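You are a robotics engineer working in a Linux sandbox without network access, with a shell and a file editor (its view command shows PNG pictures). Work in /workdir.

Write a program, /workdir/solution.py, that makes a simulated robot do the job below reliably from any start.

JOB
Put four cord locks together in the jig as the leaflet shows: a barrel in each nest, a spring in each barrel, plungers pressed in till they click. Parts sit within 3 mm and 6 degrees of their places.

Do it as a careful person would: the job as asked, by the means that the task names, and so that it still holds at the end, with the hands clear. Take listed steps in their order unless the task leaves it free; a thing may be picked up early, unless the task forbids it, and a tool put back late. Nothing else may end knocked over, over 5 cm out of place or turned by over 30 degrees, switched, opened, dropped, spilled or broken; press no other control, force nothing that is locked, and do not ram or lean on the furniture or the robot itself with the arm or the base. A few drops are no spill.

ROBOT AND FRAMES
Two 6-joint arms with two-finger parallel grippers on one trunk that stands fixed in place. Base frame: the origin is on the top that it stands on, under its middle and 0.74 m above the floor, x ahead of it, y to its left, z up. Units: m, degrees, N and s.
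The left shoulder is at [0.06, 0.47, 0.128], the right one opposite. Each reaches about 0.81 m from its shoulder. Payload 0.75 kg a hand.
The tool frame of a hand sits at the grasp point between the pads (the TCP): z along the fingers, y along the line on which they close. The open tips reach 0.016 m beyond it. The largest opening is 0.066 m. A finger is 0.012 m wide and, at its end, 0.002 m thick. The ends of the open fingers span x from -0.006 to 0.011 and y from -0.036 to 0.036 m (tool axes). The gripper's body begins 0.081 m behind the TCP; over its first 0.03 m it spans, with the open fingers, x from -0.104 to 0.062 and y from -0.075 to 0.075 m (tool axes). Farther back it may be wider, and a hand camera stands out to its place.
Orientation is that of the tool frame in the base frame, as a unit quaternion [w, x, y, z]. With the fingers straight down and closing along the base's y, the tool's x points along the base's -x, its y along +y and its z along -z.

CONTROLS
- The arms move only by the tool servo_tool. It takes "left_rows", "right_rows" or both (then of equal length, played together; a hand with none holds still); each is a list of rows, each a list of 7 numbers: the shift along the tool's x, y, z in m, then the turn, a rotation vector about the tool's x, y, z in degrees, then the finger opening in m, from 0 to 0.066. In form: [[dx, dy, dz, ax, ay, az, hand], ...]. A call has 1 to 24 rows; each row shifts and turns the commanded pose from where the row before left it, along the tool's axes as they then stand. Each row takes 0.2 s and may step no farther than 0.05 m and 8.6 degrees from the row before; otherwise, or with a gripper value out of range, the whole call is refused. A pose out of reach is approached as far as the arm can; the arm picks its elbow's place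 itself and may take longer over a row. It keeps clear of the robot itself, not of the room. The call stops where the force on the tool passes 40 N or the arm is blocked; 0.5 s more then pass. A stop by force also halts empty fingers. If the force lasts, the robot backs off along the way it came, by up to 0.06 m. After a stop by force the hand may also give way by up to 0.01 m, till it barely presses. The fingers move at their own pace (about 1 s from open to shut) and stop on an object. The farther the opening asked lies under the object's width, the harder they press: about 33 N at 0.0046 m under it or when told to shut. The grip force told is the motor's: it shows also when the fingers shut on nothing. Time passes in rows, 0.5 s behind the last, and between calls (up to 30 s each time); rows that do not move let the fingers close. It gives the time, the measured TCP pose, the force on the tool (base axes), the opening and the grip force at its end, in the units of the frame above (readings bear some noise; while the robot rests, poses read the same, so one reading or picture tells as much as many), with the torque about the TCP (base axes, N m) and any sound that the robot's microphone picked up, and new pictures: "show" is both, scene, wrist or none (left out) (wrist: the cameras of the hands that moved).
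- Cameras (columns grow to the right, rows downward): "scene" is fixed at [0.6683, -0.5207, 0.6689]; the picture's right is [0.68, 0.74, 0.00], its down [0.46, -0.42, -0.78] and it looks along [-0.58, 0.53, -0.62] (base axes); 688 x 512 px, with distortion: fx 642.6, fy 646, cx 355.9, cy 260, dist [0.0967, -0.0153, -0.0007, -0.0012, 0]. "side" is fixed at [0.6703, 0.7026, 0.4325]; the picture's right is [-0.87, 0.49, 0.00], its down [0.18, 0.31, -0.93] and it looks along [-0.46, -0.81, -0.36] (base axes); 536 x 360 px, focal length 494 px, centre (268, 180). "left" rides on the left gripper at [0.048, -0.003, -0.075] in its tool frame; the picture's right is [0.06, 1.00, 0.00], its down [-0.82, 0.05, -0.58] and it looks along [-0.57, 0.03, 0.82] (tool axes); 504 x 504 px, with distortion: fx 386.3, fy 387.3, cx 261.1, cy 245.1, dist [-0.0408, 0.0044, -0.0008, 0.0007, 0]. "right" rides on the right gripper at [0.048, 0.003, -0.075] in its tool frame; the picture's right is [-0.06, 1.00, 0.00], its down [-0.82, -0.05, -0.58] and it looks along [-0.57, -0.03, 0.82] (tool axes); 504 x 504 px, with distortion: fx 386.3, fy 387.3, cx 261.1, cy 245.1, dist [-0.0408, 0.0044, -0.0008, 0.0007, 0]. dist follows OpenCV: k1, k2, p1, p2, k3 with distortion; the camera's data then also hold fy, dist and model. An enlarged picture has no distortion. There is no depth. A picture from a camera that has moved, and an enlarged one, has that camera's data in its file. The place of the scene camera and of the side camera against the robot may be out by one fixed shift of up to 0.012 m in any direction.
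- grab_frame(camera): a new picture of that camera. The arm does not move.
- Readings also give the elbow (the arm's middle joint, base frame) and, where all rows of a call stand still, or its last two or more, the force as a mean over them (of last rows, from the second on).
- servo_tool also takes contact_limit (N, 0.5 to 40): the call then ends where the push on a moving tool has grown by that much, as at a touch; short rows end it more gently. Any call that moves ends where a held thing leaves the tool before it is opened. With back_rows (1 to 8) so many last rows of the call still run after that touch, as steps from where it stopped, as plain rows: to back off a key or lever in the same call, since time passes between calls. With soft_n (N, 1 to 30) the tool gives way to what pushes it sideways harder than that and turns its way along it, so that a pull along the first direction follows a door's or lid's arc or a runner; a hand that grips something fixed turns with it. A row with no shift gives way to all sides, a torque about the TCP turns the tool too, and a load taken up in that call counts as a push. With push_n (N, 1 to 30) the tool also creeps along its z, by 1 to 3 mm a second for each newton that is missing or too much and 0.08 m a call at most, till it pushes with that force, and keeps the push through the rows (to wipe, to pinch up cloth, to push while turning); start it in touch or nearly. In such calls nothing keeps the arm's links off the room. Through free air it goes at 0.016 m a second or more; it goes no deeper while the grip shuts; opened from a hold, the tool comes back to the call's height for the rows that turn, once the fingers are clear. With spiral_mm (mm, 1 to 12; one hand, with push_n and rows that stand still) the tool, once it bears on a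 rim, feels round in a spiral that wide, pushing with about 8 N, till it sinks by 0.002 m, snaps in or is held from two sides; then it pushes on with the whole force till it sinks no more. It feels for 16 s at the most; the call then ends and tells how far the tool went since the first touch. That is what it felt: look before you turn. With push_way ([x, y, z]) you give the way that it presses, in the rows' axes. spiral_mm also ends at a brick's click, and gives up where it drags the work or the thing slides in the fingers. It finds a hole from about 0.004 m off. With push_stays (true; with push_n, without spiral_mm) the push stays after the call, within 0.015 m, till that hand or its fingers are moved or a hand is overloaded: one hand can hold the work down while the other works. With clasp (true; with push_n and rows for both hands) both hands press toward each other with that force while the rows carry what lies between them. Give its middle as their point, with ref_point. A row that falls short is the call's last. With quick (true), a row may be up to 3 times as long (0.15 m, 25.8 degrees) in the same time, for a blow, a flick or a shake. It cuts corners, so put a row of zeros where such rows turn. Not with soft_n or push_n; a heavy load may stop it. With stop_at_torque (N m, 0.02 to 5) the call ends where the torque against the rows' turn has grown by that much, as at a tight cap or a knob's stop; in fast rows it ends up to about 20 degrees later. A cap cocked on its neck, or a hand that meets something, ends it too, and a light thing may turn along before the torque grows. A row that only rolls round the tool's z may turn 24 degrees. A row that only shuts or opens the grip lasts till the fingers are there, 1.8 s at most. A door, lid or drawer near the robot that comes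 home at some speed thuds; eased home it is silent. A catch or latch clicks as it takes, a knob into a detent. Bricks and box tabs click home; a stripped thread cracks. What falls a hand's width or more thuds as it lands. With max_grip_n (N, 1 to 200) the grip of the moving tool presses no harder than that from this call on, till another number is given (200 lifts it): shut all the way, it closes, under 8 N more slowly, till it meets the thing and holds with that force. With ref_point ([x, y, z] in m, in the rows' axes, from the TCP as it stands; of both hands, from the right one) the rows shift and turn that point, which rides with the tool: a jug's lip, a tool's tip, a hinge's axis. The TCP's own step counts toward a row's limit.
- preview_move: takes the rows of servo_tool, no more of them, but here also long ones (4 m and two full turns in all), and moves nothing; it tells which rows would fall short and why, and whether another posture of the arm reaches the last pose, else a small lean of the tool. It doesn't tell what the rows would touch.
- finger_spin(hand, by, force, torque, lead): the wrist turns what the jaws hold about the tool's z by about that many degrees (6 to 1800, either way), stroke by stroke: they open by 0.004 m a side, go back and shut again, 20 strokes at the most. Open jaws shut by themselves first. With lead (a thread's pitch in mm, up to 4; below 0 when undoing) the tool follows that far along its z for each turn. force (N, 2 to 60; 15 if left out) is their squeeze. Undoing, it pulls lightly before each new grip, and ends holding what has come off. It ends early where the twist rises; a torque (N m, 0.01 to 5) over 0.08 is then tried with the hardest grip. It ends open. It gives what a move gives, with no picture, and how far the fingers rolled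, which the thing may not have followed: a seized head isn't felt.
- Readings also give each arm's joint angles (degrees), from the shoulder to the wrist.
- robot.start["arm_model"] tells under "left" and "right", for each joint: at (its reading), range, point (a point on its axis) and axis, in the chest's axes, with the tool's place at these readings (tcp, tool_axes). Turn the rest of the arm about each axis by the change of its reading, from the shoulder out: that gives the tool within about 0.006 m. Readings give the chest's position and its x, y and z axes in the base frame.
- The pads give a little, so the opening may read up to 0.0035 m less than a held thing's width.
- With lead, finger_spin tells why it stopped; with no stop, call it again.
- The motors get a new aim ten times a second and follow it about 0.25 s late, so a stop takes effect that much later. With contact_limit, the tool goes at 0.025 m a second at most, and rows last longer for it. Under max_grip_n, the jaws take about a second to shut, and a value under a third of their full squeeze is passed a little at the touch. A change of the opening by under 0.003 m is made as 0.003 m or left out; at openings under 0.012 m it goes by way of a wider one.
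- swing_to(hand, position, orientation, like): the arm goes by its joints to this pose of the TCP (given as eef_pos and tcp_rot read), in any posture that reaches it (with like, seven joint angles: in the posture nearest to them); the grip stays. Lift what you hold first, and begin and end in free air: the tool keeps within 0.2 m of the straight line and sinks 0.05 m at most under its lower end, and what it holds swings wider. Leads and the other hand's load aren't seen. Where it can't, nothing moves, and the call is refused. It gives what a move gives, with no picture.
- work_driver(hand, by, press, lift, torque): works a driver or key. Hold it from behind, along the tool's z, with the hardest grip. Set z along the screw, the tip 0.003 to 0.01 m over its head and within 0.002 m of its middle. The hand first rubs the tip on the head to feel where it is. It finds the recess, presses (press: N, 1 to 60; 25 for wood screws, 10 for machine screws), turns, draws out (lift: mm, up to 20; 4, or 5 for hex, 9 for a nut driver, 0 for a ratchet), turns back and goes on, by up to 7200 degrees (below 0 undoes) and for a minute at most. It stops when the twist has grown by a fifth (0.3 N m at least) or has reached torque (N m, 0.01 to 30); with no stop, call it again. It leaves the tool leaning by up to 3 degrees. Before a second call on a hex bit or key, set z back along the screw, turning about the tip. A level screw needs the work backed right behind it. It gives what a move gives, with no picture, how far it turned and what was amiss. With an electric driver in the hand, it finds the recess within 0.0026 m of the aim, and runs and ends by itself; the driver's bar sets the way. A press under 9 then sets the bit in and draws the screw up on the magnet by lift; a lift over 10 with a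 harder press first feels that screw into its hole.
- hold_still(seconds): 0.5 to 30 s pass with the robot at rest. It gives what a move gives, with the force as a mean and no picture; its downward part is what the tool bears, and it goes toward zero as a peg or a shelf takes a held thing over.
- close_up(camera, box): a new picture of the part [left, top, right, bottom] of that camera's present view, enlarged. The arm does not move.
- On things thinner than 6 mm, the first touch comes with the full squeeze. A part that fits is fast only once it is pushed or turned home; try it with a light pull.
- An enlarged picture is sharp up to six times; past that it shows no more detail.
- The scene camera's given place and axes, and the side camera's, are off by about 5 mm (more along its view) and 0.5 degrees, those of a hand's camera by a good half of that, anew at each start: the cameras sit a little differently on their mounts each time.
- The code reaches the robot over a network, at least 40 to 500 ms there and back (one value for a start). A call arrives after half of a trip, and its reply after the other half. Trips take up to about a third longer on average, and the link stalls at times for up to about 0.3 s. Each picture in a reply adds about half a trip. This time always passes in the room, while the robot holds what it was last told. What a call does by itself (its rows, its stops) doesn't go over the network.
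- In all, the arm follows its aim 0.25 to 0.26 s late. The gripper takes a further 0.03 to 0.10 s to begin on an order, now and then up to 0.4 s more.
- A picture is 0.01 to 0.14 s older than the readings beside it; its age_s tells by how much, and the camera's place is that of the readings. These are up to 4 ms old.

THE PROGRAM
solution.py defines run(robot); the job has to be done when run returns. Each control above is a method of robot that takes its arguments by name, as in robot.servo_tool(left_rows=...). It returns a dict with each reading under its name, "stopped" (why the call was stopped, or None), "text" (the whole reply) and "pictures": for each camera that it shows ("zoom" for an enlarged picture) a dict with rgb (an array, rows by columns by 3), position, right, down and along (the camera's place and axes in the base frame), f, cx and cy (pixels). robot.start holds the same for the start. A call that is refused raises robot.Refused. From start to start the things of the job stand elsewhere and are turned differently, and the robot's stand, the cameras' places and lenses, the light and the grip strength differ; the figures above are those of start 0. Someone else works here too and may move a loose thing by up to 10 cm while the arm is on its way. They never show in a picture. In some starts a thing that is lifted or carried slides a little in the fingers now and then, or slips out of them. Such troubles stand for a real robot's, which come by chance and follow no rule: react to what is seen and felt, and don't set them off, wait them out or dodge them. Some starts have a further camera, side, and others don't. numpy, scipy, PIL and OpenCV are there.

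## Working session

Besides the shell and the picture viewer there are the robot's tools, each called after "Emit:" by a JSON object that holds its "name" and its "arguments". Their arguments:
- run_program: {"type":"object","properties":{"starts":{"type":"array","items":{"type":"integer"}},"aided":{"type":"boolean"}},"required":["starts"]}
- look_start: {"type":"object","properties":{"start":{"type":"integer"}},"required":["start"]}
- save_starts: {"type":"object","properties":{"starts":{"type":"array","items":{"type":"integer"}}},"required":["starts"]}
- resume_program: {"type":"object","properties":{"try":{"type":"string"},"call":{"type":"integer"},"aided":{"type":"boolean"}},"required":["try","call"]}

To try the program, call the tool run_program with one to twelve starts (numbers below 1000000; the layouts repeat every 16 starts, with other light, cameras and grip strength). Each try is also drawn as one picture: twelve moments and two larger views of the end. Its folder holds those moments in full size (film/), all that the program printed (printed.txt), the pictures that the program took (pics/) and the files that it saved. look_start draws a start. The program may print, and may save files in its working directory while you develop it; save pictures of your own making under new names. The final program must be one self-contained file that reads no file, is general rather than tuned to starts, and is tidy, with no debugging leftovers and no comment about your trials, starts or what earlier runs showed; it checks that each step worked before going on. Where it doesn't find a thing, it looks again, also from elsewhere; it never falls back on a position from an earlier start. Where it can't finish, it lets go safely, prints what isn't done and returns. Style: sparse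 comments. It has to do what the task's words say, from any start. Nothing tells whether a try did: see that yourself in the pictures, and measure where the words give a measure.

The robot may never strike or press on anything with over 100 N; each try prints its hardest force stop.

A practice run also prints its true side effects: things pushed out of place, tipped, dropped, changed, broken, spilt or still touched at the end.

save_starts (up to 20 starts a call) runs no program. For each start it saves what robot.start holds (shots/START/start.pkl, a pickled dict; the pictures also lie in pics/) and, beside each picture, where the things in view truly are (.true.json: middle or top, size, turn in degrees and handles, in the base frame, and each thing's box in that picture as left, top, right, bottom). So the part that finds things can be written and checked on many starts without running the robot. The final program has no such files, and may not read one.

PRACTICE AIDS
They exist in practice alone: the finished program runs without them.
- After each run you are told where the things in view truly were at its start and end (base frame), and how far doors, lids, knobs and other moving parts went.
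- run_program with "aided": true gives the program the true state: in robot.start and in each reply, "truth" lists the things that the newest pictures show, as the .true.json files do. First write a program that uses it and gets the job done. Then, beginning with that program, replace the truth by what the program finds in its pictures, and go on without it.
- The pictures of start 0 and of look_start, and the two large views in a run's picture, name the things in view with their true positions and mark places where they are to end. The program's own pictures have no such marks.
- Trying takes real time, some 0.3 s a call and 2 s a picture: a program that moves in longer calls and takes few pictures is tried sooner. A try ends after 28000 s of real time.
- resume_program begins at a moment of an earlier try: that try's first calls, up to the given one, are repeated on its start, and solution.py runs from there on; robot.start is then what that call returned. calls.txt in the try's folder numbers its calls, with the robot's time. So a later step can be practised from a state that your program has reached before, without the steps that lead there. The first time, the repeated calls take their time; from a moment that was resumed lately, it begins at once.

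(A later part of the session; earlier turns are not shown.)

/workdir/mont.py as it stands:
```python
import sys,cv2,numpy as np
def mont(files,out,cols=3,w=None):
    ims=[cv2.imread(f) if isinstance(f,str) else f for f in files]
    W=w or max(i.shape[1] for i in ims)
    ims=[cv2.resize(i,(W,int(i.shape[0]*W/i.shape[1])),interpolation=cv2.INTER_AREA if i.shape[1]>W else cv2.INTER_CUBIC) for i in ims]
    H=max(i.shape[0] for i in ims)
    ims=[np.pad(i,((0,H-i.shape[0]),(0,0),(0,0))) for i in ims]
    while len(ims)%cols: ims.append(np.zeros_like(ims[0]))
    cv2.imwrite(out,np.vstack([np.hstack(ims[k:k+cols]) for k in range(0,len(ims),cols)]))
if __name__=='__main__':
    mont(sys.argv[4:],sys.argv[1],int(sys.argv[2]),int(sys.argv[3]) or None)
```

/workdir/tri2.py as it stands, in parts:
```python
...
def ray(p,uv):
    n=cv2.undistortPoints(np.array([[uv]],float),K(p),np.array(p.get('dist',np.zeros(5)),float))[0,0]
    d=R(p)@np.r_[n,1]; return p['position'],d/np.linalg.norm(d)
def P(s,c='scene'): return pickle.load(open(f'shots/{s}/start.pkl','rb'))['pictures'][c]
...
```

View /workdir/tmp/a.png

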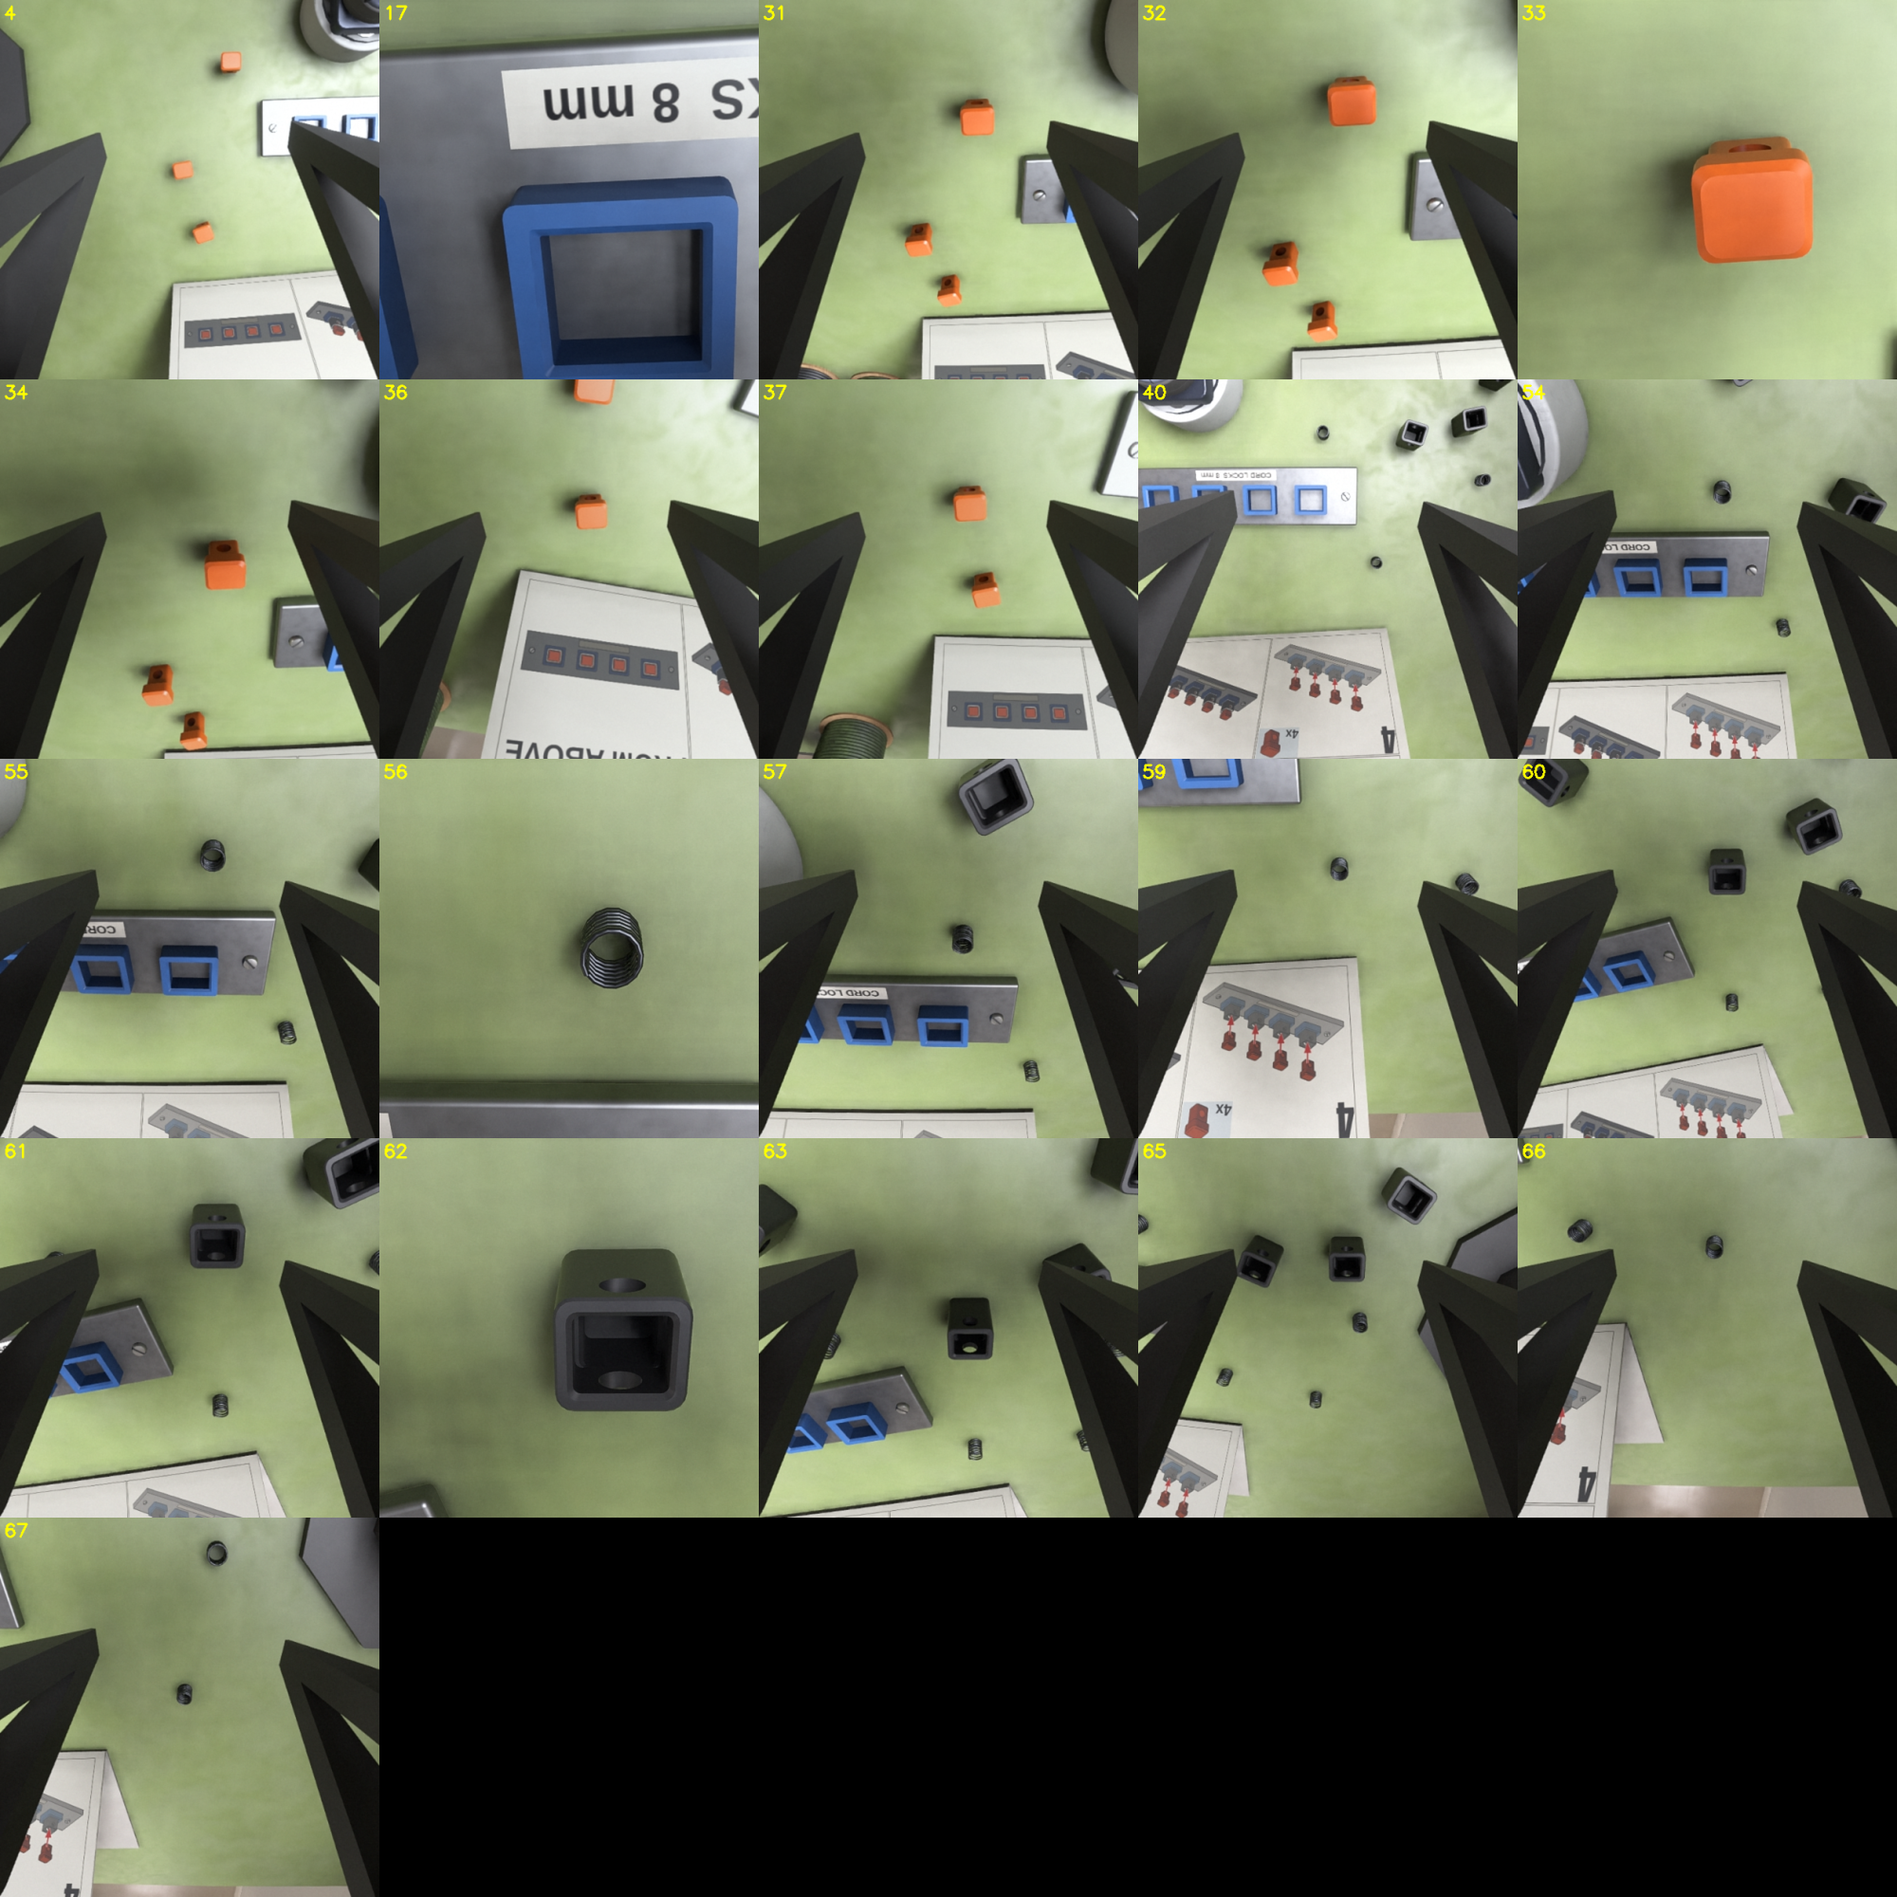

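```bash
cd /workdir; mkdir -p src; cat > src/a_geom.py <<'EOF'
"""Assembles four cord locks in the jig: barrels, then springs, then plungers.

The arms' readings are only roughly right, so every grasp and every insertion is steered by
the hand camera: shape models are fitted to the edges in its picture, which gives the part and
its target in one frame.
"""
import itertools

import cv2
import numpy as np
from scipy import ndimage
from scipy.spatial.transform import Rotation

MM = 0.001
DEG = np.pi / 180
UP = np.array([0.0, 0.0, 1.0])


# ---------------------------------------------------------------- poses

def pose(position=(0, 0, 0), rotation=None):
    T = np.eye(4)
    T[:3, 3] = position
    if rotation is not None:
        T[:3, :3] = rotation
    return T


def turn(vector):
    return Rotation.from_rotvec(vector).as_matrix()


def rotvec(R):
    return Rotation.from_matrix(R[:3, :3]).as_rotvec()


def upright(x, y, z=0.0, yaw=0.0):
    return pose((x, y, z), turn(UP * yaw))


def inv(T):
    return pose(-T[:3, :3].T @ T[:3, 3], T[:3, :3].T)


def apply(T, points):
    return np.asarray(points) @ T[:3, :3].T + T[:3, 3]


def twist(T):
    return np.r_[T[:3, 3], rotvec(T)]


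def untwist(v):
    return pose(v[:3], turn(v[3:]))


def shifted(T, shift):
    return pose(T[:3, 3] + shift, T[:3, :3])


def between(A, B, share):
    return pose(A[:3, 3] + share * (B[:3, 3] - A[:3, 3]), A[:3, :3] @ turn(share * rotvec(inv(A) @ B)))


def yaw_of(T):
    return np.arctan2(T[1, 0] - T[0, 1], T[0, 0] + T[1, 1])


def lean_of(T):
    return np.arccos(np.clip(T[2, 2], -1, 1))


def norm(v):
    return np.linalg.norm(v, axis=-1)


def unit(v):
    return v / np.maximum(norm(v), 1e-12)[..., None]
EOF
cat > src/b_shape.py <<'EOF'


# ---------------------------------------------------------------- shapes

class Shape:
    """A skin over rounded rectangles (half x, half y, corner radius, z; mm), listed from the outside in."""

    def __init__(self, rings, steps=3, creases=()):
        rings = np.array(rings, float) * MM
        quarter = np.repeat(np.arange(4), steps + 1)
        angle = (quarter + np.tile(np.linspace(0, 1, steps + 1), 4)) * np.pi / 2
        side = np.array([(1, 1), (-1, 1), (-1, -1), (1, -1)])[quarter]
        grid = np.array([np.c_[side * (hx - r, hy - r) + r * np.c_[np.cos(angle), np.sin(angle)],
                               np.full(len(angle), z)] for hx, hy, r, z in rings])
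        ahead = np.roll(grid, -1, axis=1)
        quads = np.stack([grid[:-1], ahead[:-1], ahead[1:], grid[1:]], axis=2)
        normals = unit(np.cross(quads[:, :, 2] - quads[:, :, 0], quads[:, :, 3] - quads[:, :, 1]))
        closed = np.concatenate([np.broadcast_to(-UP, normals[:1].shape), normals,
                                 np.broadcast_to(UP, normals[:1].shape)])
        crease = np.zeros(grid.shape[:2], bool)
        crease[list(creases)] = True
        self.vertices = grid.reshape(-1, 3)
        self.quads, self.normals = quads.reshape(-1, 4, 3), normals.reshape(-1, 3)
        self.start = np.concatenate([grid, grid[:-1]]).reshape(-1, 3)
        self.end = np.concatenate([ahead, grid[1:]]).reshape(-1, 3)
        self.faces = np.stack([np.concatenate([closed[:-1], np.roll(normals, 1, axis=1)]).reshape(-1, 3),
                               np.concatenate([closed[1:], normals]).reshape(-1, 3)], axis=1)
        self.crease = np.r_[crease.ravel(), np.zeros(len(self.normals), bool)]
        hx, hy, _, z = rings[-1]
        self.quads = np.concatenate([self.quads, [[(hx, hy, z), (-hx, hy, z), (-hx, -hy, z), (hx, -hy, z)]]])
        self.normals = np.concatenate([self.normals, [UP]])
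        self.middle = (self.vertices.min(0) + self.vertices.max(0)) / 2

    def edges(self, eye):
        """Indices of the outlines and creases that face the eye."""
        facing = np.einsum('nkj,nj->nk', self.faces, eye - self.start) > 0
        outline = facing[:, 0] != facing[:, 1]
        return np.flatnonzero(outline | (self.crease & facing.all(1)))

    def hides(self, points, eye):
        front = np.einsum('nj,nj->n', self.normals, eye - self.quads[:, 0]) > 0
        quads, normals = self.quads[front], self.normals[front]
        rays = unit(eye - points)
        reach = (np.einsum('nj,nj->n', normals, quads[:, 0]) - points @ normals.T) / (rays @ normals.T + 1e-12)
        hit = reach > 0.3 * MM
        for k in range(4):
            inward = np.cross(normals, quads[:, (k + 1) % 4] - quads[:, k])
            hit &= points @ inward.T + reach * (rays @ inward.T) >= np.einsum('nj,nj->n', inward, quads[:, k])
        return hit.any(1)
EOF
cat > src/c_view.py <<'EOF'


# ---------------------------------------------------------------- pictures

class View:
    """One picture with its lens; `pose` is the camera's place as the robot reads it."""

    def __init__(self, picture):
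        self.rgb = np.asarray(picture['rgb'], np.uint8)
        self.pose = pose(picture['position'], Rotation.from_matrix(
            np.array([picture['right'], picture['down'], picture['along']]).T).as_matrix())
        self.f = np.array([picture['f'], picture.get('fy', picture['f'])], float)
        self.centre = np.array([picture['cx'], picture['cy']], float) - 0.5
        self.dist = np.array(picture.get('dist', np.zeros(5)), float)
        self.size = np.array(self.rgb.shape[1::-1])
        self.tone = cv2.GaussianBlur(np.log(self.rgb.astype(np.float32) + 20), (0, 0), 0.6)
        self.blind = np.zeros(self.rgb.shape[:2], np.uint8)

    def project(self, points):
        """Pixels of points given in the camera's frame."""
        x, y = np.clip(points[:, :2] / np.maximum(points[:, 2:], 1e-4), -1.6, 1.6).T
        k1, k2, p1, p2, k3 = self.dist
        r2 = x * x + y * y
        gain = 1 + r2 * (k1 + r2 * (k2 + r2 * k3))
        return np.c_[x * gain + 2 * p1 * x * y + p2 * (r2 + 2 * x * x),
                     y * gain + 2 * p2 * x * y + p1 * (r2 + 2 * y * y)] * self.f + self.centre

    def rays(self, pixels):
        matrix = np.array([[self.f[0], 0, self.centre[0]], [0, self.f[1], self.centre[1]], [0, 0, 1]])
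        flat = cv2.undistortPoints(np.array(pixels, float).reshape(-1, 1, 2), matrix, self.dist)[:, 0]
        return np.c_[flat, np.ones(len(flat))]

    def sees(self, pixels, margin=3):
        inside = ((pixels >= margin) & (pixels <= self.size - 1 - margin)).all(1)
        col, row = np.clip(np.round(pixels).astype(int), 0, self.size - 1).T
        return inside & (self.blind[row, col] == 0)


def sample(image, pixels):
    pixels = pixels.astype(np.float32)
    return cv2.remap(image, pixels[..., 0], pixels[..., 1], cv2.INTER_LINEAR, borderMode=cv2.BORDER_REPLICATE)


class Outline:
    """Points on the visible edges of a rigid group [(shape, place in the group)] standing at T in the camera."""

    def __init__(self, view, group, T, others=(), spacing=4.0):
        points, along, edge = [], [], []
        for number, (shape, place) in enumerate(group):
            ids = shape.edges(inv(T @ place)[:3, 3])
            start, end = apply(place, shape.start[ids]), apply(place, shape.end[ids])
            length = norm(view.project(apply(T, end)) - view.project(apply(T, start)))
            count = np.minimum(np.round(length / spacing + 0.2), 60).astype(int)
            which = np.repeat(np.arange(len(ids)), count)
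            share = (np.arange(len(which)) - np.repeat(np.cumsum(count) - count, count) + 0.5) / count[which]
            points.append(start[which] + share[:, None] * (end - start)[which])
            along.append(unit(end - start)[which])
            edge.append(ids[which] + 10000 * number)
        points, along, edge = np.concatenate(points), np.concatenate(along), np.concatenate(edge)
        seen = apply(T, points)
        keep = view.sees(view.project(seen)) & (seen[:, 2] > 0.02)
        for shape, at in [(shape, T @ place) for shape, place in group] + list(others):
            pixels, cover = view.project(seen), view.project(apply(at, shape.vertices))
            near = keep & ((pixels >= cover.min(0) - 1) & (pixels <= cover.max(0) + 1)).all(1)
            if near.any():
                keep[near] = ~shape.hides(apply(inv(at), seen[near]), inv(at)[:3, 3])
        self.view, self.points, self.along, self.edge = view, points[keep], along[keep], edge[keep]

    def pixels(self, T):
        return self.view.project(apply(T, self.points))

    def normals(self, T):
        step = unit(self.view.project(apply(T, self.points + self.along * 1e-4)) - self.pixels(T))
        return np.c_[step[:, 1], -step[:, 0]]

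    def slopes(self, T, offsets):
        """Contrast across each point at the given offsets, averaged with its neighbours on the same edge."""
        pixels, normals = self.pixels(T), self.normals(T)
        spots = pixels[:, None] + offsets[None, :, None] * normals[:, None]
        slope = sample(self.view.tone, spots + 0.7 * normals[:, None]) - \
            sample(self.view.tone, spots - 0.7 * normals[:, None])
        total, count = slope.copy(), np.ones(len(slope))
        for k in (-2, -1, 1, 2):
            same = np.roll(self.edge, k) == self.edge
            total[same] += np.roll(slope, k, axis=0)[same]
            count += same
        return norm(total) / count[:, None]

    def jacobian(self, T):
        pixels, normals = self.pixels(T), self.normals(T)
        return np.stack([np.einsum('nj,nj->n', self.pixels(T @ untwist(step)) - pixels, normals)
                         for step in np.eye(6) * 1e-5], axis=1) / 1e-5

    def misses(self, T, reach):
        """For each point the offset to the likeliest edge in the picture, and how clear that edge is."""
        offsets = np.arange(-reach - 1, reach + 1.01, 0.5)
        slope = self.slopes(T, offsets)
        inner = slope[:, 1:-1]
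        peak = (inner >= slope[:, :-2]) & (inner > slope[:, 2:])
        worth = peak * inner / (inner + 0.15) * np.exp(-0.5 * (offsets[1:-1] / (0.6 * reach)) ** 2)
        best = worth.argmax(1) + 1
        low, mid, high = (slope[np.arange(len(slope)), best + k] for k in (-1, 0, 1))
        miss = offsets[best] + 0.25 * np.clip((high - low) / np.maximum(2 * mid - low - high, 1e-6), -2, 2)
        return miss, (worth.max(1) > 0) * mid ** 2 / (mid ** 2 + 0.06 ** 2)


class Fit:
    """Moves a group from T until its edges lie on the picture's. `spread` tells how far T may be off."""

    def __init__(self, view, group, T, spread, others=(), reaches=(8, 6, 4, 3, 2, 2), prior=None):
        prior = T if prior is None else prior
        stiffness = np.diag(np.asarray(spread, float) ** -2)
        self.T, self.support, self.count, self.sigma = T, 0.0, 0, np.asarray(spread, float)
        for reach in reaches:
            outline = Outline(view, group, T, others)
            if len(outline.points) < 12:
                return
            miss, clear = outline.misses(T, reach)
            J, off, step = outline.jacobian(T), twist(inv(prior) @ T), np.zeros(6)
            for width in np.linspace(0.6, 0.25, 5) * reach:
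                weight = clear / (1 + ((miss - J @ step) / width) ** 2) ** 2 / (0.6 * reach) ** 2
                normal = J.T @ (J * weight[:, None]) + stiffness
                step = np.linalg.solve(normal, J.T @ (weight * miss) - stiffness @ off)
            T = T @ untwist(step)
        self.T, self.count, self.sigma = T, len(miss), np.sqrt(np.diag(np.linalg.inv(normal)))
        self.support = float(np.mean(clear * np.exp(-0.5 * ((miss - J @ step) / 0.7) ** 2)))
EOF
cat > build.sh <<'EOF'
#!/bin/bash
cat src/[a-z]_*.py > ${1:-solution.py}
EOF
chmod +x build.sh; ./build.sh lib.py
cat > dv.py <<'EOF'
from lib import *
import pickle
from mont import mont
np.set_printoptions(precision=2,suppress=True,linewidth=200)
def load(run): return pickle.load(open(f'runs/{run}/log.pkl','rb'))
def draw(view,items,scale=2,box=None,label='',gamma=1.0):
    im=cv2.resize((255*(view.rgb[...,::-1]/255.)**gamma).astype(np.uint8),None,fx=scale,fy=scale,interpolation=cv2.INTER_CUBIC)
    allp=[]
    for it in items:
        o=Outline(view,it[0],it[1],it[2] if len(it)>2 else (),spacing=3)
        px=o.pixels(it[1]); allp.append(px)
        for u,v in (px+0.5)*scale-0.5: cv2.circle(im,(int(u*16),int(v*16)),12,it[3] if len(it)>3 else (0,0,255),-1,cv2.LINE_AA,4)
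    if box=='auto':
        p=np.concatenate(allp); c=(p.min(0)+p.max(0))/2; h=(p.max(0)-p.min(0)).max()/2+15
        box=[max(0,c[0]-h),max(0,c[1]-h),c[0]+h,c[1]+h]
    if box is not None: im=im[int(box[1]*scale):int(box[3]*scale),int(box[0]*scale):int(box[2]*scale)].copy()
    cv2.putText(im,str(label),(5,22),0,0.7,(0,255,255),2)
    return im
EOF
python3 -c "
from dv import *
st,log=load('004_start2')
v=View(log[17]['pictures']['zoom']); print(v.f,v.centre)
ims=[cv2.resize(log[17]['pictures']['zoom']['rgb'][...,::-1],None,fx=1.5,fy=1.5),cv2.resize((255*(log[62]['pictures']['zoom']['rgb'][170:450,190:470,::-1]/255.)**0.6).astype(np.uint8),None,fx=2.7,fy=2.7,interpolation=cv2.INTER_CUBIC)]
mont(ims,'tmp/a.png',2)
"
```

```text
[1063.3 1063.3] [311.  627.2]
```

View /workdir/tmp/a.png

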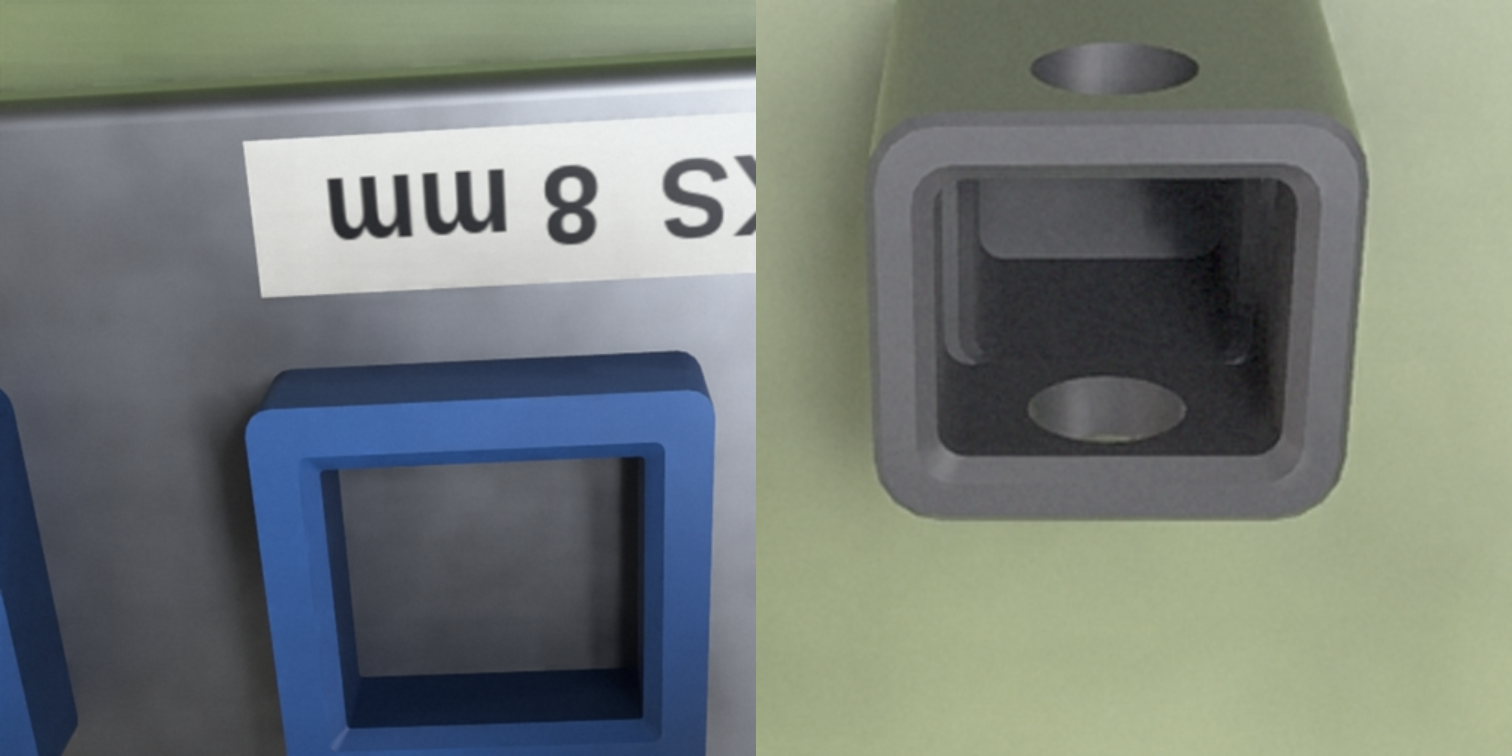

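```bash
cd /workdir; cat > fitjig.py <<'EOF'
from dv import *
from scipy.optimize import least_squares
st,log=load('004_start2')
def nest(p):
    ox,oy,ix,iy,h,c=p[:6]
    return Shape([(ox,oy,2.5,0),(ox,oy,2.5,h),(ix+c,iy+c,1.0,h),(ix,iy,0.2,h-c),(ix,iy,0.2,0)],creases=(1,3))
def jig(p):
    n=nest(p); offs=[(0,0,0),p[6:9],p[9:12],(0,0,0)]; yw=[p[12],0,0,p[13]]
    return [(n,upright((k-1.5)*0.056+offs[k][0]*MM,offs[k][1]*MM,0,(offs[k][2]+yw[k])*DEG)) for k in range(4)]
p=np.array([17.5,16,12.5,11,12,1.2]+[0]*8,float)
G=jig(p)
W=upright(0.135,0.03,0.01,np.pi/2)
items=[]
for i,r in enumerate(log):
    if r['tag'] in('jig','step','sv','jigzoom'):
        v=View(list(r['pictures'].values())[0])
        f=v.rgb.astype(float); blue=cv2.GaussianBlur(((f[...,2]-f[...,0])/(f.sum(2)+30)>0.12).astype(np.float32),(0,0),3)
        ring=np.array([(x+(k-1.5)*0.056,y,0.012) for k in range(4) for x,y in [(a,b) for a in(-.015,.015) for b in np.linspace(-.013,.013,5)]+[(b,a) for a in(-.0135,.0135) for b in np.linspace(-.013,.013,5)]])
        best=max(((sample(blue,v.project(apply(inv(v.pose)@upright(dx,dy)@W@upright(0,0,dz,da),ring))[None]).sum(),dx,dy,dz,da) for dx in np.arange(-.026,.0261,.002) for dy in np.arange(-.026,.0261,.002) for dz in(-.008,0,.008) for da in (-0.05,0,0.05)))
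        T=inv(v.pose)@upright(best[1],best[2])@W@upright(0,0,best[3],best[4])
        v.blind[...]=(f.max(2)<60)&(np.arange(504)[:,None]>150)&(r['tag']!='jigzoom'); v.blind=cv2.dilate(cv2.morphologyEx(v.blind,cv2.MORPH_OPEN,np.ones((21,21))),np.ones((9,9)))
        F=Fit(v,G,T,[.02]*3+[.1]*3,reaches=(14,10,8,6,4,3,3))
        items.append([i,v,F.T,r['tag']])
for it in range(6):
    data=[]
    for x in items:
        x[2]=Fit(x[1],jig(p),x[2],[.02]*3+[.1]*3,reaches=(4,3) if it<3 else (2,2)).T
        o=Outline(x[1],jig(p),x[2]); miss,clear=o.misses(x[2],4 if it<3 else 2)
        # shape jacobian
        G0=jig(p); num=o.edge//10000; eid=o.edge%10000
        def ends(G): return np.array([apply(G[n][1],[G[n][0].start[e],G[n][0].end[e]]) for n,e in zip(num,eid)])
        E=ends(G0); sh=norm(o.points-E[:,0])/norm(E[:,1]-E[:,0]); nn=o.normals(x[2]); px=o.pixels(x[2]); Js=[]
        for k in range(len(p)):
            q=p.copy();q[k]+=0.01;E=ends(jig(q)); Js.append(((x[1].project(apply(x[2],E[:,0]+sh[:,None]*(E[:,1]-E[:,0])))-px)*nn).sum(1)/0.01)
        Js=np.array(Js).T; Jp=o.jacobian(x[2]); w=np.sqrt(clear/(1+(miss/(2 if it<3 else 0.7))**2)**2)
        Q,_=np.linalg.qr(Jp*w[:,None]); A=Js*w[:,None]; b=miss*w
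        data.append((A-Q@(Q.T@A),b-Q@(Q.T@b)))
    A=np.vstack([d[0] for d in data]);b=np.concatenate([d[1] for d in data]); dp=np.linalg.lstsq(A,b,rcond=None)[0]; p+=dp
    print(p,np.sqrt(np.mean(b**2)))
pickle.dump([(i,T) for i,v,T,t in items],open('tmp/jigT.pkl','wb'))
mont([draw(v,[(jig(p),T)],1,label=i) for i,v,T,t in items if t!='step'][:12],'tmp/a.png',4,420)
EOF
time python3 fitjig.py
```

```text
[17.5  15.97 12.36 10.86 11.61  1.51 -0.08  0.02  0.01 -0.07  0.01 -0.02  0.02 -0.13] 0.40083350685112534
[17.5  15.97 12.35 10.84 11.54  1.55 -0.09  0.01  0.01 -0.07 -0.   -0.03  0.03 -0.13] 0.32799858109831054
[17.5  15.97 12.35 10.84 11.53  1.56 -0.09  0.01  0.02 -0.07 -0.   -0.03  0.04 -0.13] 0.326509247145144
[17.5  15.96 12.34 10.83 11.52  1.53 -0.07  0.01  0.01 -0.05 -0.   -0.05  0.04 -0.12] 0.16976877060515896
[17.5  15.96 12.33 10.83 11.52  1.52 -0.06  0.01  0.   -0.04 -0.   -0.06  0.04 -0.11] 0.1686041568315956
[17.5  15.96 12.33 10.83 11.52  1.52 -0.06  0.01  0.01 -0.04 -0.   -0.06  0.04 -0.11] 0.16826396419219528
real	0m30.927s
user	0m31.390s
sys	0m0.276s
```

View /workdir/tmp/a.png

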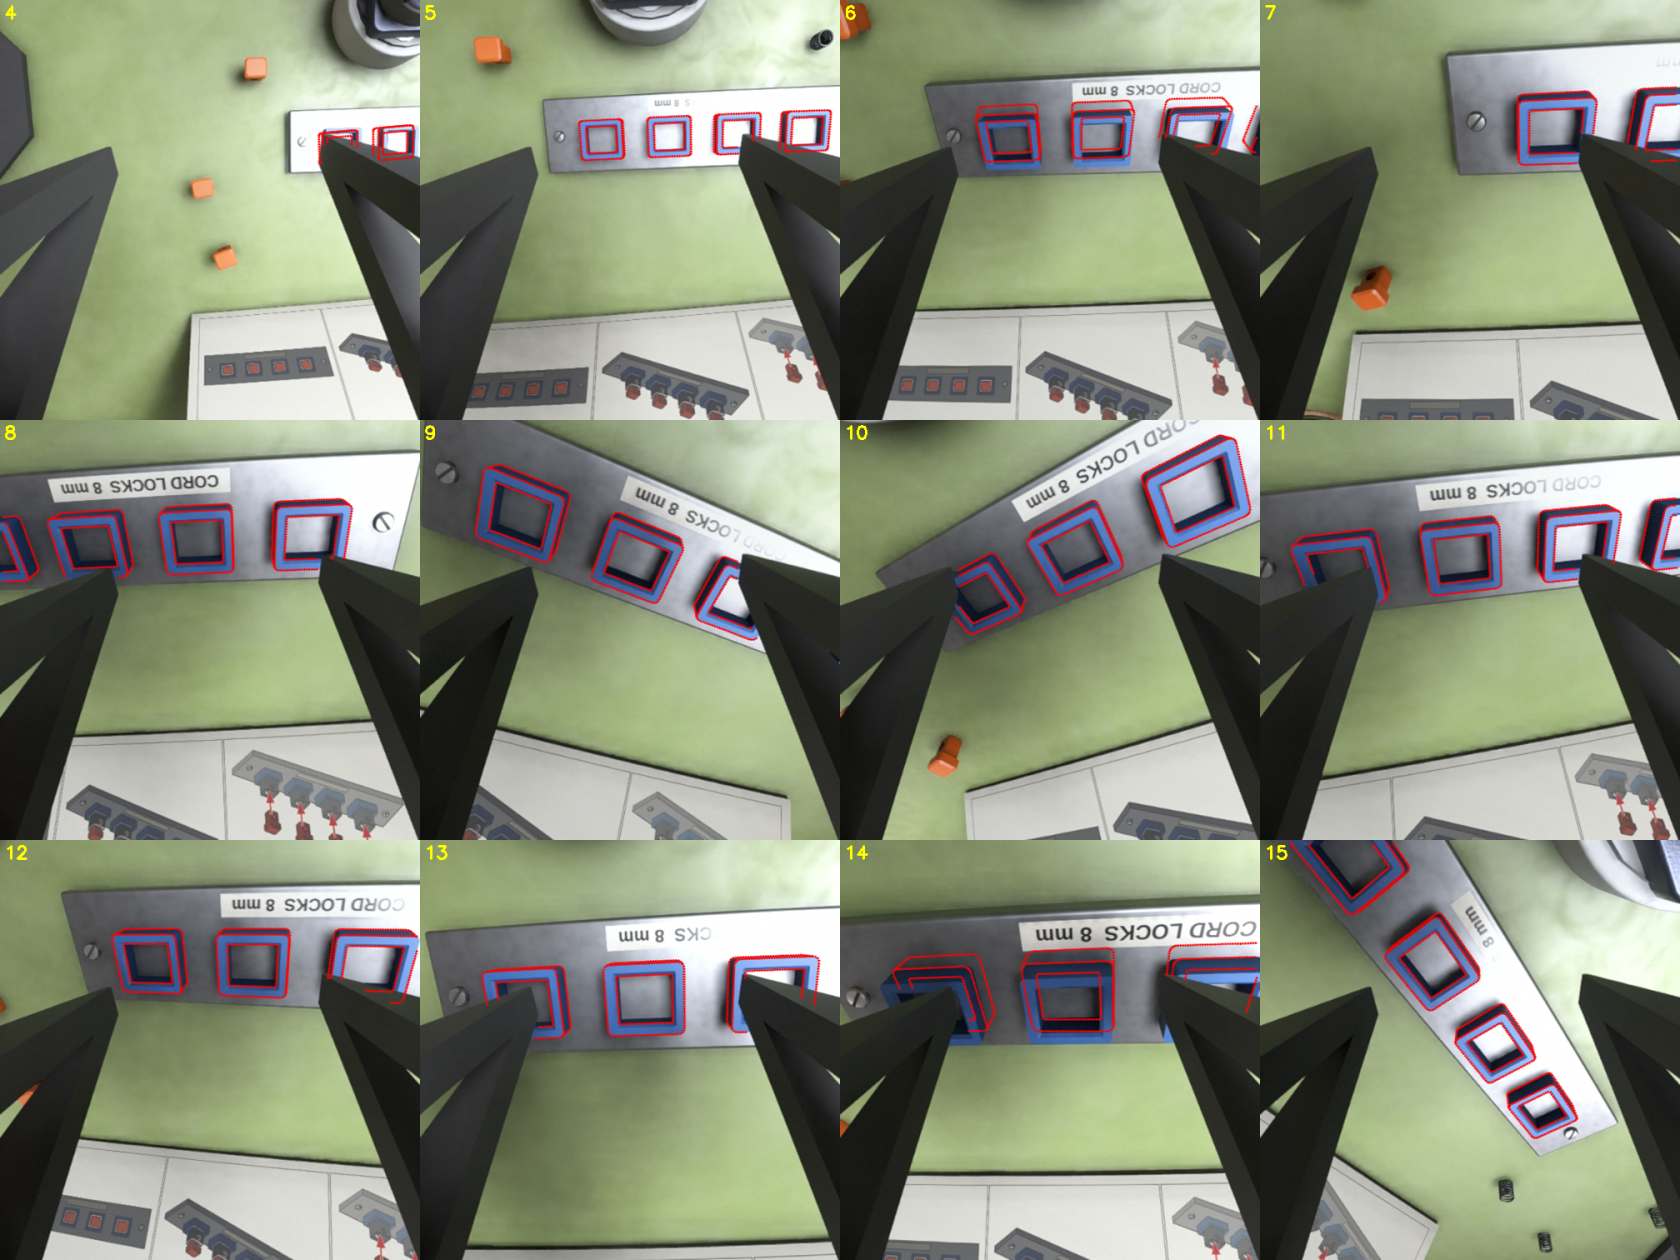

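```bash
cd /workdir; python3 - <<'EOF'
s=open('src/c_view.py').read()
s=s.replace('''        self.blind = np.zeros(self.rgb.shape[:2], np.uint8)
''','''        self.blind = np.zeros(self.rgb.shape[:2], np.uint8)
''')
s+='''

def search(view, group, T, spread, others=(), radius=20, keep=3, prior=None):
    """Slides the outline over the picture, fits from the best few places and returns the best fit."""
    outline = Outline(view, group, T, others)
    if len(outline.points) < 12:
        return Fit(view, group, T, spread, others)
    offsets = np.arange(-1.5 * radius - 1, 1.5 * radius + 1.1)
    pixels, normals = outline.pixels(T), outline.normals(T)
    low = np.maximum(pixels.min(0) - radius - 6, 0).astype(int)
    high = np.minimum(pixels.max(0) + radius + 7, view.size).astype(int)
    tone = view.tone[low[1]:high[1], low[0]:high[0]]
    dx, dy = (cv2.Sobel(tone, cv2.CV_32F, *order, scale=1.4 / 8) for order in ((1, 0), (0, 1)))
    way = np.round(np.arctan2(normals[:, 1], normals[:, 0]) / (np.pi / 8)).astype(int) % 8
    score = np.zeros((2 * radius + 1,) * 2, np.float32)
    for k in np.unique(way):
        slope = norm(dx * np.cos(k * np.pi / 8) + dy * np.sin(k * np.pi / 8)).astype(np.float32)
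        clear = slope ** 2 / (slope ** 2 + 0.08 ** 2) * (view.blind[low[1]:high[1], low[0]:high[0]] == 0)
        clear = np.pad(cv2.GaussianBlur(clear, (0, 0), 1.2) - cv2.GaussianBlur(clear, (0, 0), 5), radius)
        for col, row in np.round(pixels[way == k] - low).astype(int):
            score += clear[row:row + 2 * radius + 1, col:col + 2 * radius + 1]
    rows, cols = np.nonzero(score == ndimage.maximum_filter(score, 7))
    depth = apply(T, outline.points)[:, 2].mean()
    fits = []
    for k in np.argsort(-score[rows, cols])[:keep]:
        if score[rows[k], cols[k]] > 0.6 * score.max() or not fits:
            shift = np.r_[(np.array([cols[k], rows[k]]) - radius) / view.f * depth, 0]
            fits.append(Fit(view, group, shifted(T, shift), spread, others, prior=T if prior is None else prior))
    return max(fits, key=lambda fit: fit.support)
'''
s=s.replace("    offsets = np.arange(-1.5 * radius - 1, 1.5 * radius + 1.1)\n","")
open('src/c_view.py','w').write(s)
EOF
./build.sh lib.py
cat > errs.py <<'EOF'
from dv import *
import time
st,log=load('004_start2')
n=Shape([(17.5,16,2.5,0),(17.5,16,2.5,11.6),(13.85,12.35,1.0,11.6),(12.35,10.85,0.2,10.1),(12.35,10.85,0.2,0)],creases=(1,3))
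G=[(n,upright((k-1.5)*0.056,0)) for k in range(4)]
out=[]
W=upright(0.133,0.036,0.01,np.pi/2)
for i,T in pickle.load(open('tmp/jigT.pkl','rb')):
    r=log[i]; v=View(list(r['pictures'].values())[0]); f=v.rgb
    v.blind[...]=(f.max(2)<60)&(np.arange(504)[:,None]>150)&(r['tag']!='jigzoom'); v.blind=cv2.dilate(cv2.morphologyEx(v.blind,cv2.MORPH_OPEN,np.ones((21,21))),np.ones((9,9)))
    t=time.time(); F=search(v,G,T,[.02]*3+[.1]*3,radius=25)
    if i in(6,14,4): F=search(v,G,F.T,[.02]*3+[.1]*3,radius=25)
    h=r['h']
    if h+'_eef_pos' not in r: continue
    true=W@inv(F.T); tcp=np.array(r[h+'_eef_pos'])
    E=true@inv(v.pose)
    print(i,h[0],r['tag'],'%.2f %3d'%(F.support,F.count),'tcp',(tcp*1000).round(1),'dp',((apply(E,tcp)-tcp)*1000).round(1),'rot',(rotvec(E)/DEG).round(2),'sig',(F.sigma[3:]/DEG).round(1)[:1])
    out.append((i,h,F.T,v.pose,r[h+'_joint angles']))
pickle.dump(out,open('tmp/jigT2.pkl','wb'))
EOF
python3 errs.py
```

```text
4 r sv 0.57 154 tcp [ 140.7 -153.4  247.6] dp [-13.3 -13.4  11.8] rot [ 1.48 -0.57 -2.34] sig [1.6]
5 r jig 0.78 387 tcp [131.1  -0.6 194.3] dp [  8.2 -10.    8.1] rot [-0.33  1.65  0.94] sig [1.5]
6 r jig 0.89 399 tcp [ 92.1   0.6 120.3] dp [11.3 -9.9  5.4] rot [-1.08  3.   -0.09] sig [0.5]
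7 r jig 0.84 262 tcp [111.7 -69.8  86.4] dp [10.3 -7.9  6.3] rot [-2.11  3.32 -0.86] sig [0.5]
8 r jig 0.91 583 tcp [114.1  88.3  93.6] dp [ 11.2 -10.6   5.2] rot [-0.91  2.79  0.31] sig [0.3]
9 r jig 0.91 474 tcp [110.7  18.9  79.5] dp [ 10.5 -10.7   5.3] rot [-0.88  2.66 -0.22] sig [0.3]
10 r jig 0.89 545 tcp [111.5  19.7  79.5] dp [11.  -8.9  4.9] rot [-0.98  2.66 -0.24] sig [0.3]
11 r jig 0.90 558 tcp [111.7  19.2  79.9] dp [10.6 -9.8  4. ] rot [-0.98  2.45 -0.37] sig [0.3]
12 r jig 0.88 495 tcp [112.   18.3  95.1] dp [10.5 -9.9  5.8] rot [-0.9   2.86 -0.02] sig [0.4]
13 r jig 0.85 469 tcp [121.1  18.3  69. ] dp [10.1 -8.8  7.6] rot [-0.33  2.54  0.21] sig [0.4]
14 r jig 0.89 405 tcp [103.5  17.9  50.6] dp [10.5 -9.9  3.8] rot [-1.28  2.18 -0.68] sig [0.2]
15 r jig 0.88 614 tcp [101.3  27.4  85.7] dp [ 11.4 -11.7   5.4] rot [-1.19  2.9  -0.21] sig [0.4]
16 r jig 0.90 509 tcp [121.7  18.8  58.5] dp [10.2 -9.7  4.8] rot [-0.92  2.64 -0.32] sig [0.3]
18 r step 0.89 535 tcp [125.4  17.9  58.6] dp [10.3 -9.3  4.8] rot [-0.89  2.76 -0.33] sig [0.3]
19 r step 0.89 558 tcp [129.3  17.3  58.7] dp [ 9.9 -9.5  4.7] rot [-0.88  2.72 -0.33] sig [0.3]
20 r step 0.90 540 tcp [127.8  17.8  58.9] dp [10.2 -9.3  4.8] rot [-0.86  2.7  -0.34] sig [0.3]
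21 r step 0.89 525 tcp [123.4  18.2  58.7] dp [10.1 -9.5  4.8] rot [-0.9   2.71 -0.31] sig [0.3]
22 r step 0.90 526 tcp [122.7  21.2  63.2] dp [10.3 -9.7  4.6] rot [-0.89  2.72 -0.3 ] sig [0.3]
23 r step 0.43 534 tcp [123.1  25.3  65.3] dp [-0.6 -8.5  4.5] rot [ -1.96 -11.43  -0.82] sig [0.5]
24 r step 0.89 524 tcp [122.8  23.   62.6] dp [10.4 -9.7  4.9] rot [-0.92  2.69 -0.3 ] sig [0.3]
25 r step 0.90 484 tcp [122.1  18.5  56. ] dp [10.3 -9.5  4.8] rot [-0.91  2.61 -0.33] sig [0.3]
26 r step 0.91 481 tcp [121.9  17.9  56. ] dp [10.3 -9.4  4.7] rot [-0.9   2.64 -0.34] sig [0.3]
27 r step 0.89 477 tcp [121.8  16.3  56.7] dp [10.1 -9.4  5. ] rot [-0.94  2.65 -0.35] sig [0.3]
28 r step 0.89 479 tcp [121.8  16.5  57.2] dp [10.2 -9.4  4.9] rot [-0.91  2.66 -0.33] sig [0.3]
29 r step 0.91 494 tcp [122.2  18.3  56.8] dp [10.1 -9.2  4.9] rot [-0.92  2.66 -0.34] sig [0.3]
40 l sv 0.68 368 tcp [140.3 153.8 250. ] dp [11.3 -7.1  5. ] rot [-2.16 -0.59 -2.79] sig [1.5]
41 l jig 0.69 403 tcp [131.1   1.6 198.8] dp [  7.9 -17.1   9.5] rot [ 0.72 -0.75 -2.94] sig [1.8]
42 l jig 0.91 473 tcp [ 92.2  -0.2 123.8] dp [ 6.  -8.7  8.4] rot [-1.61 -0.14 -3.64] sig [0.4]
43 l jig 0.88 320 tcp [111.4 -68.7  98. ] dp [ 5.4 -8.2  9.3] rot [-1.74 -0.17 -3.55] sig [0.4]
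44 l jig 0.90 464 tcp [110.7  89.7  89.8] dp [ 5.7 -9.4  7.6] rot [-1.49 -0.47 -3.77] sig [0.3]
45 l jig 0.93 482 tcp [112.6  21.5  99.4] dp [ 4.8 -9.   8.2] rot [-1.4  -0.24 -3.7 ] sig [0.4]
46 l jig 0.90 531 tcp [112.2  21.   99.4] dp [ 6.5 -9.1  8.3] rot [-1.62 -0.49 -3.73] sig [0.4]
47 l jig 0.87 656 tcp [112.1  21.8  99.3] dp [ 5.8 -9.5  7.8] rot [-1.54  0.12 -3.67] sig [0.3]
48 l jig 0.91 468 tcp [112.1  20.9  86.2] dp [ 5.3 -8.4  8.4] rot [-1.47 -0.92 -3.67] sig [0.3]
49 l jig 0.69 500 tcp [121.8  21.9  89.3] dp [15.3 -8.6  6.1] rot [-2.21  4.56 -3.23] sig [0.4]
50 l jig 0.38 421 tcp [103.4  21.4  61. ] dp [ 9.8 -9.  10.7] rot [-2.97  3.73 -1.67] sig [0.6]
51 l jig 0.93 502 tcp [101.7  33.2  81.8] dp [  7.1 -11.2   8.3] rot [-1.61 -0.32 -3.71] sig [0.3]
52 l jig 0.92 533 tcp [121.   23.2  71.1] dp [ 5.2 -9.3  8. ] rot [-1.47 -0.55 -3.77] sig [0.3]
```

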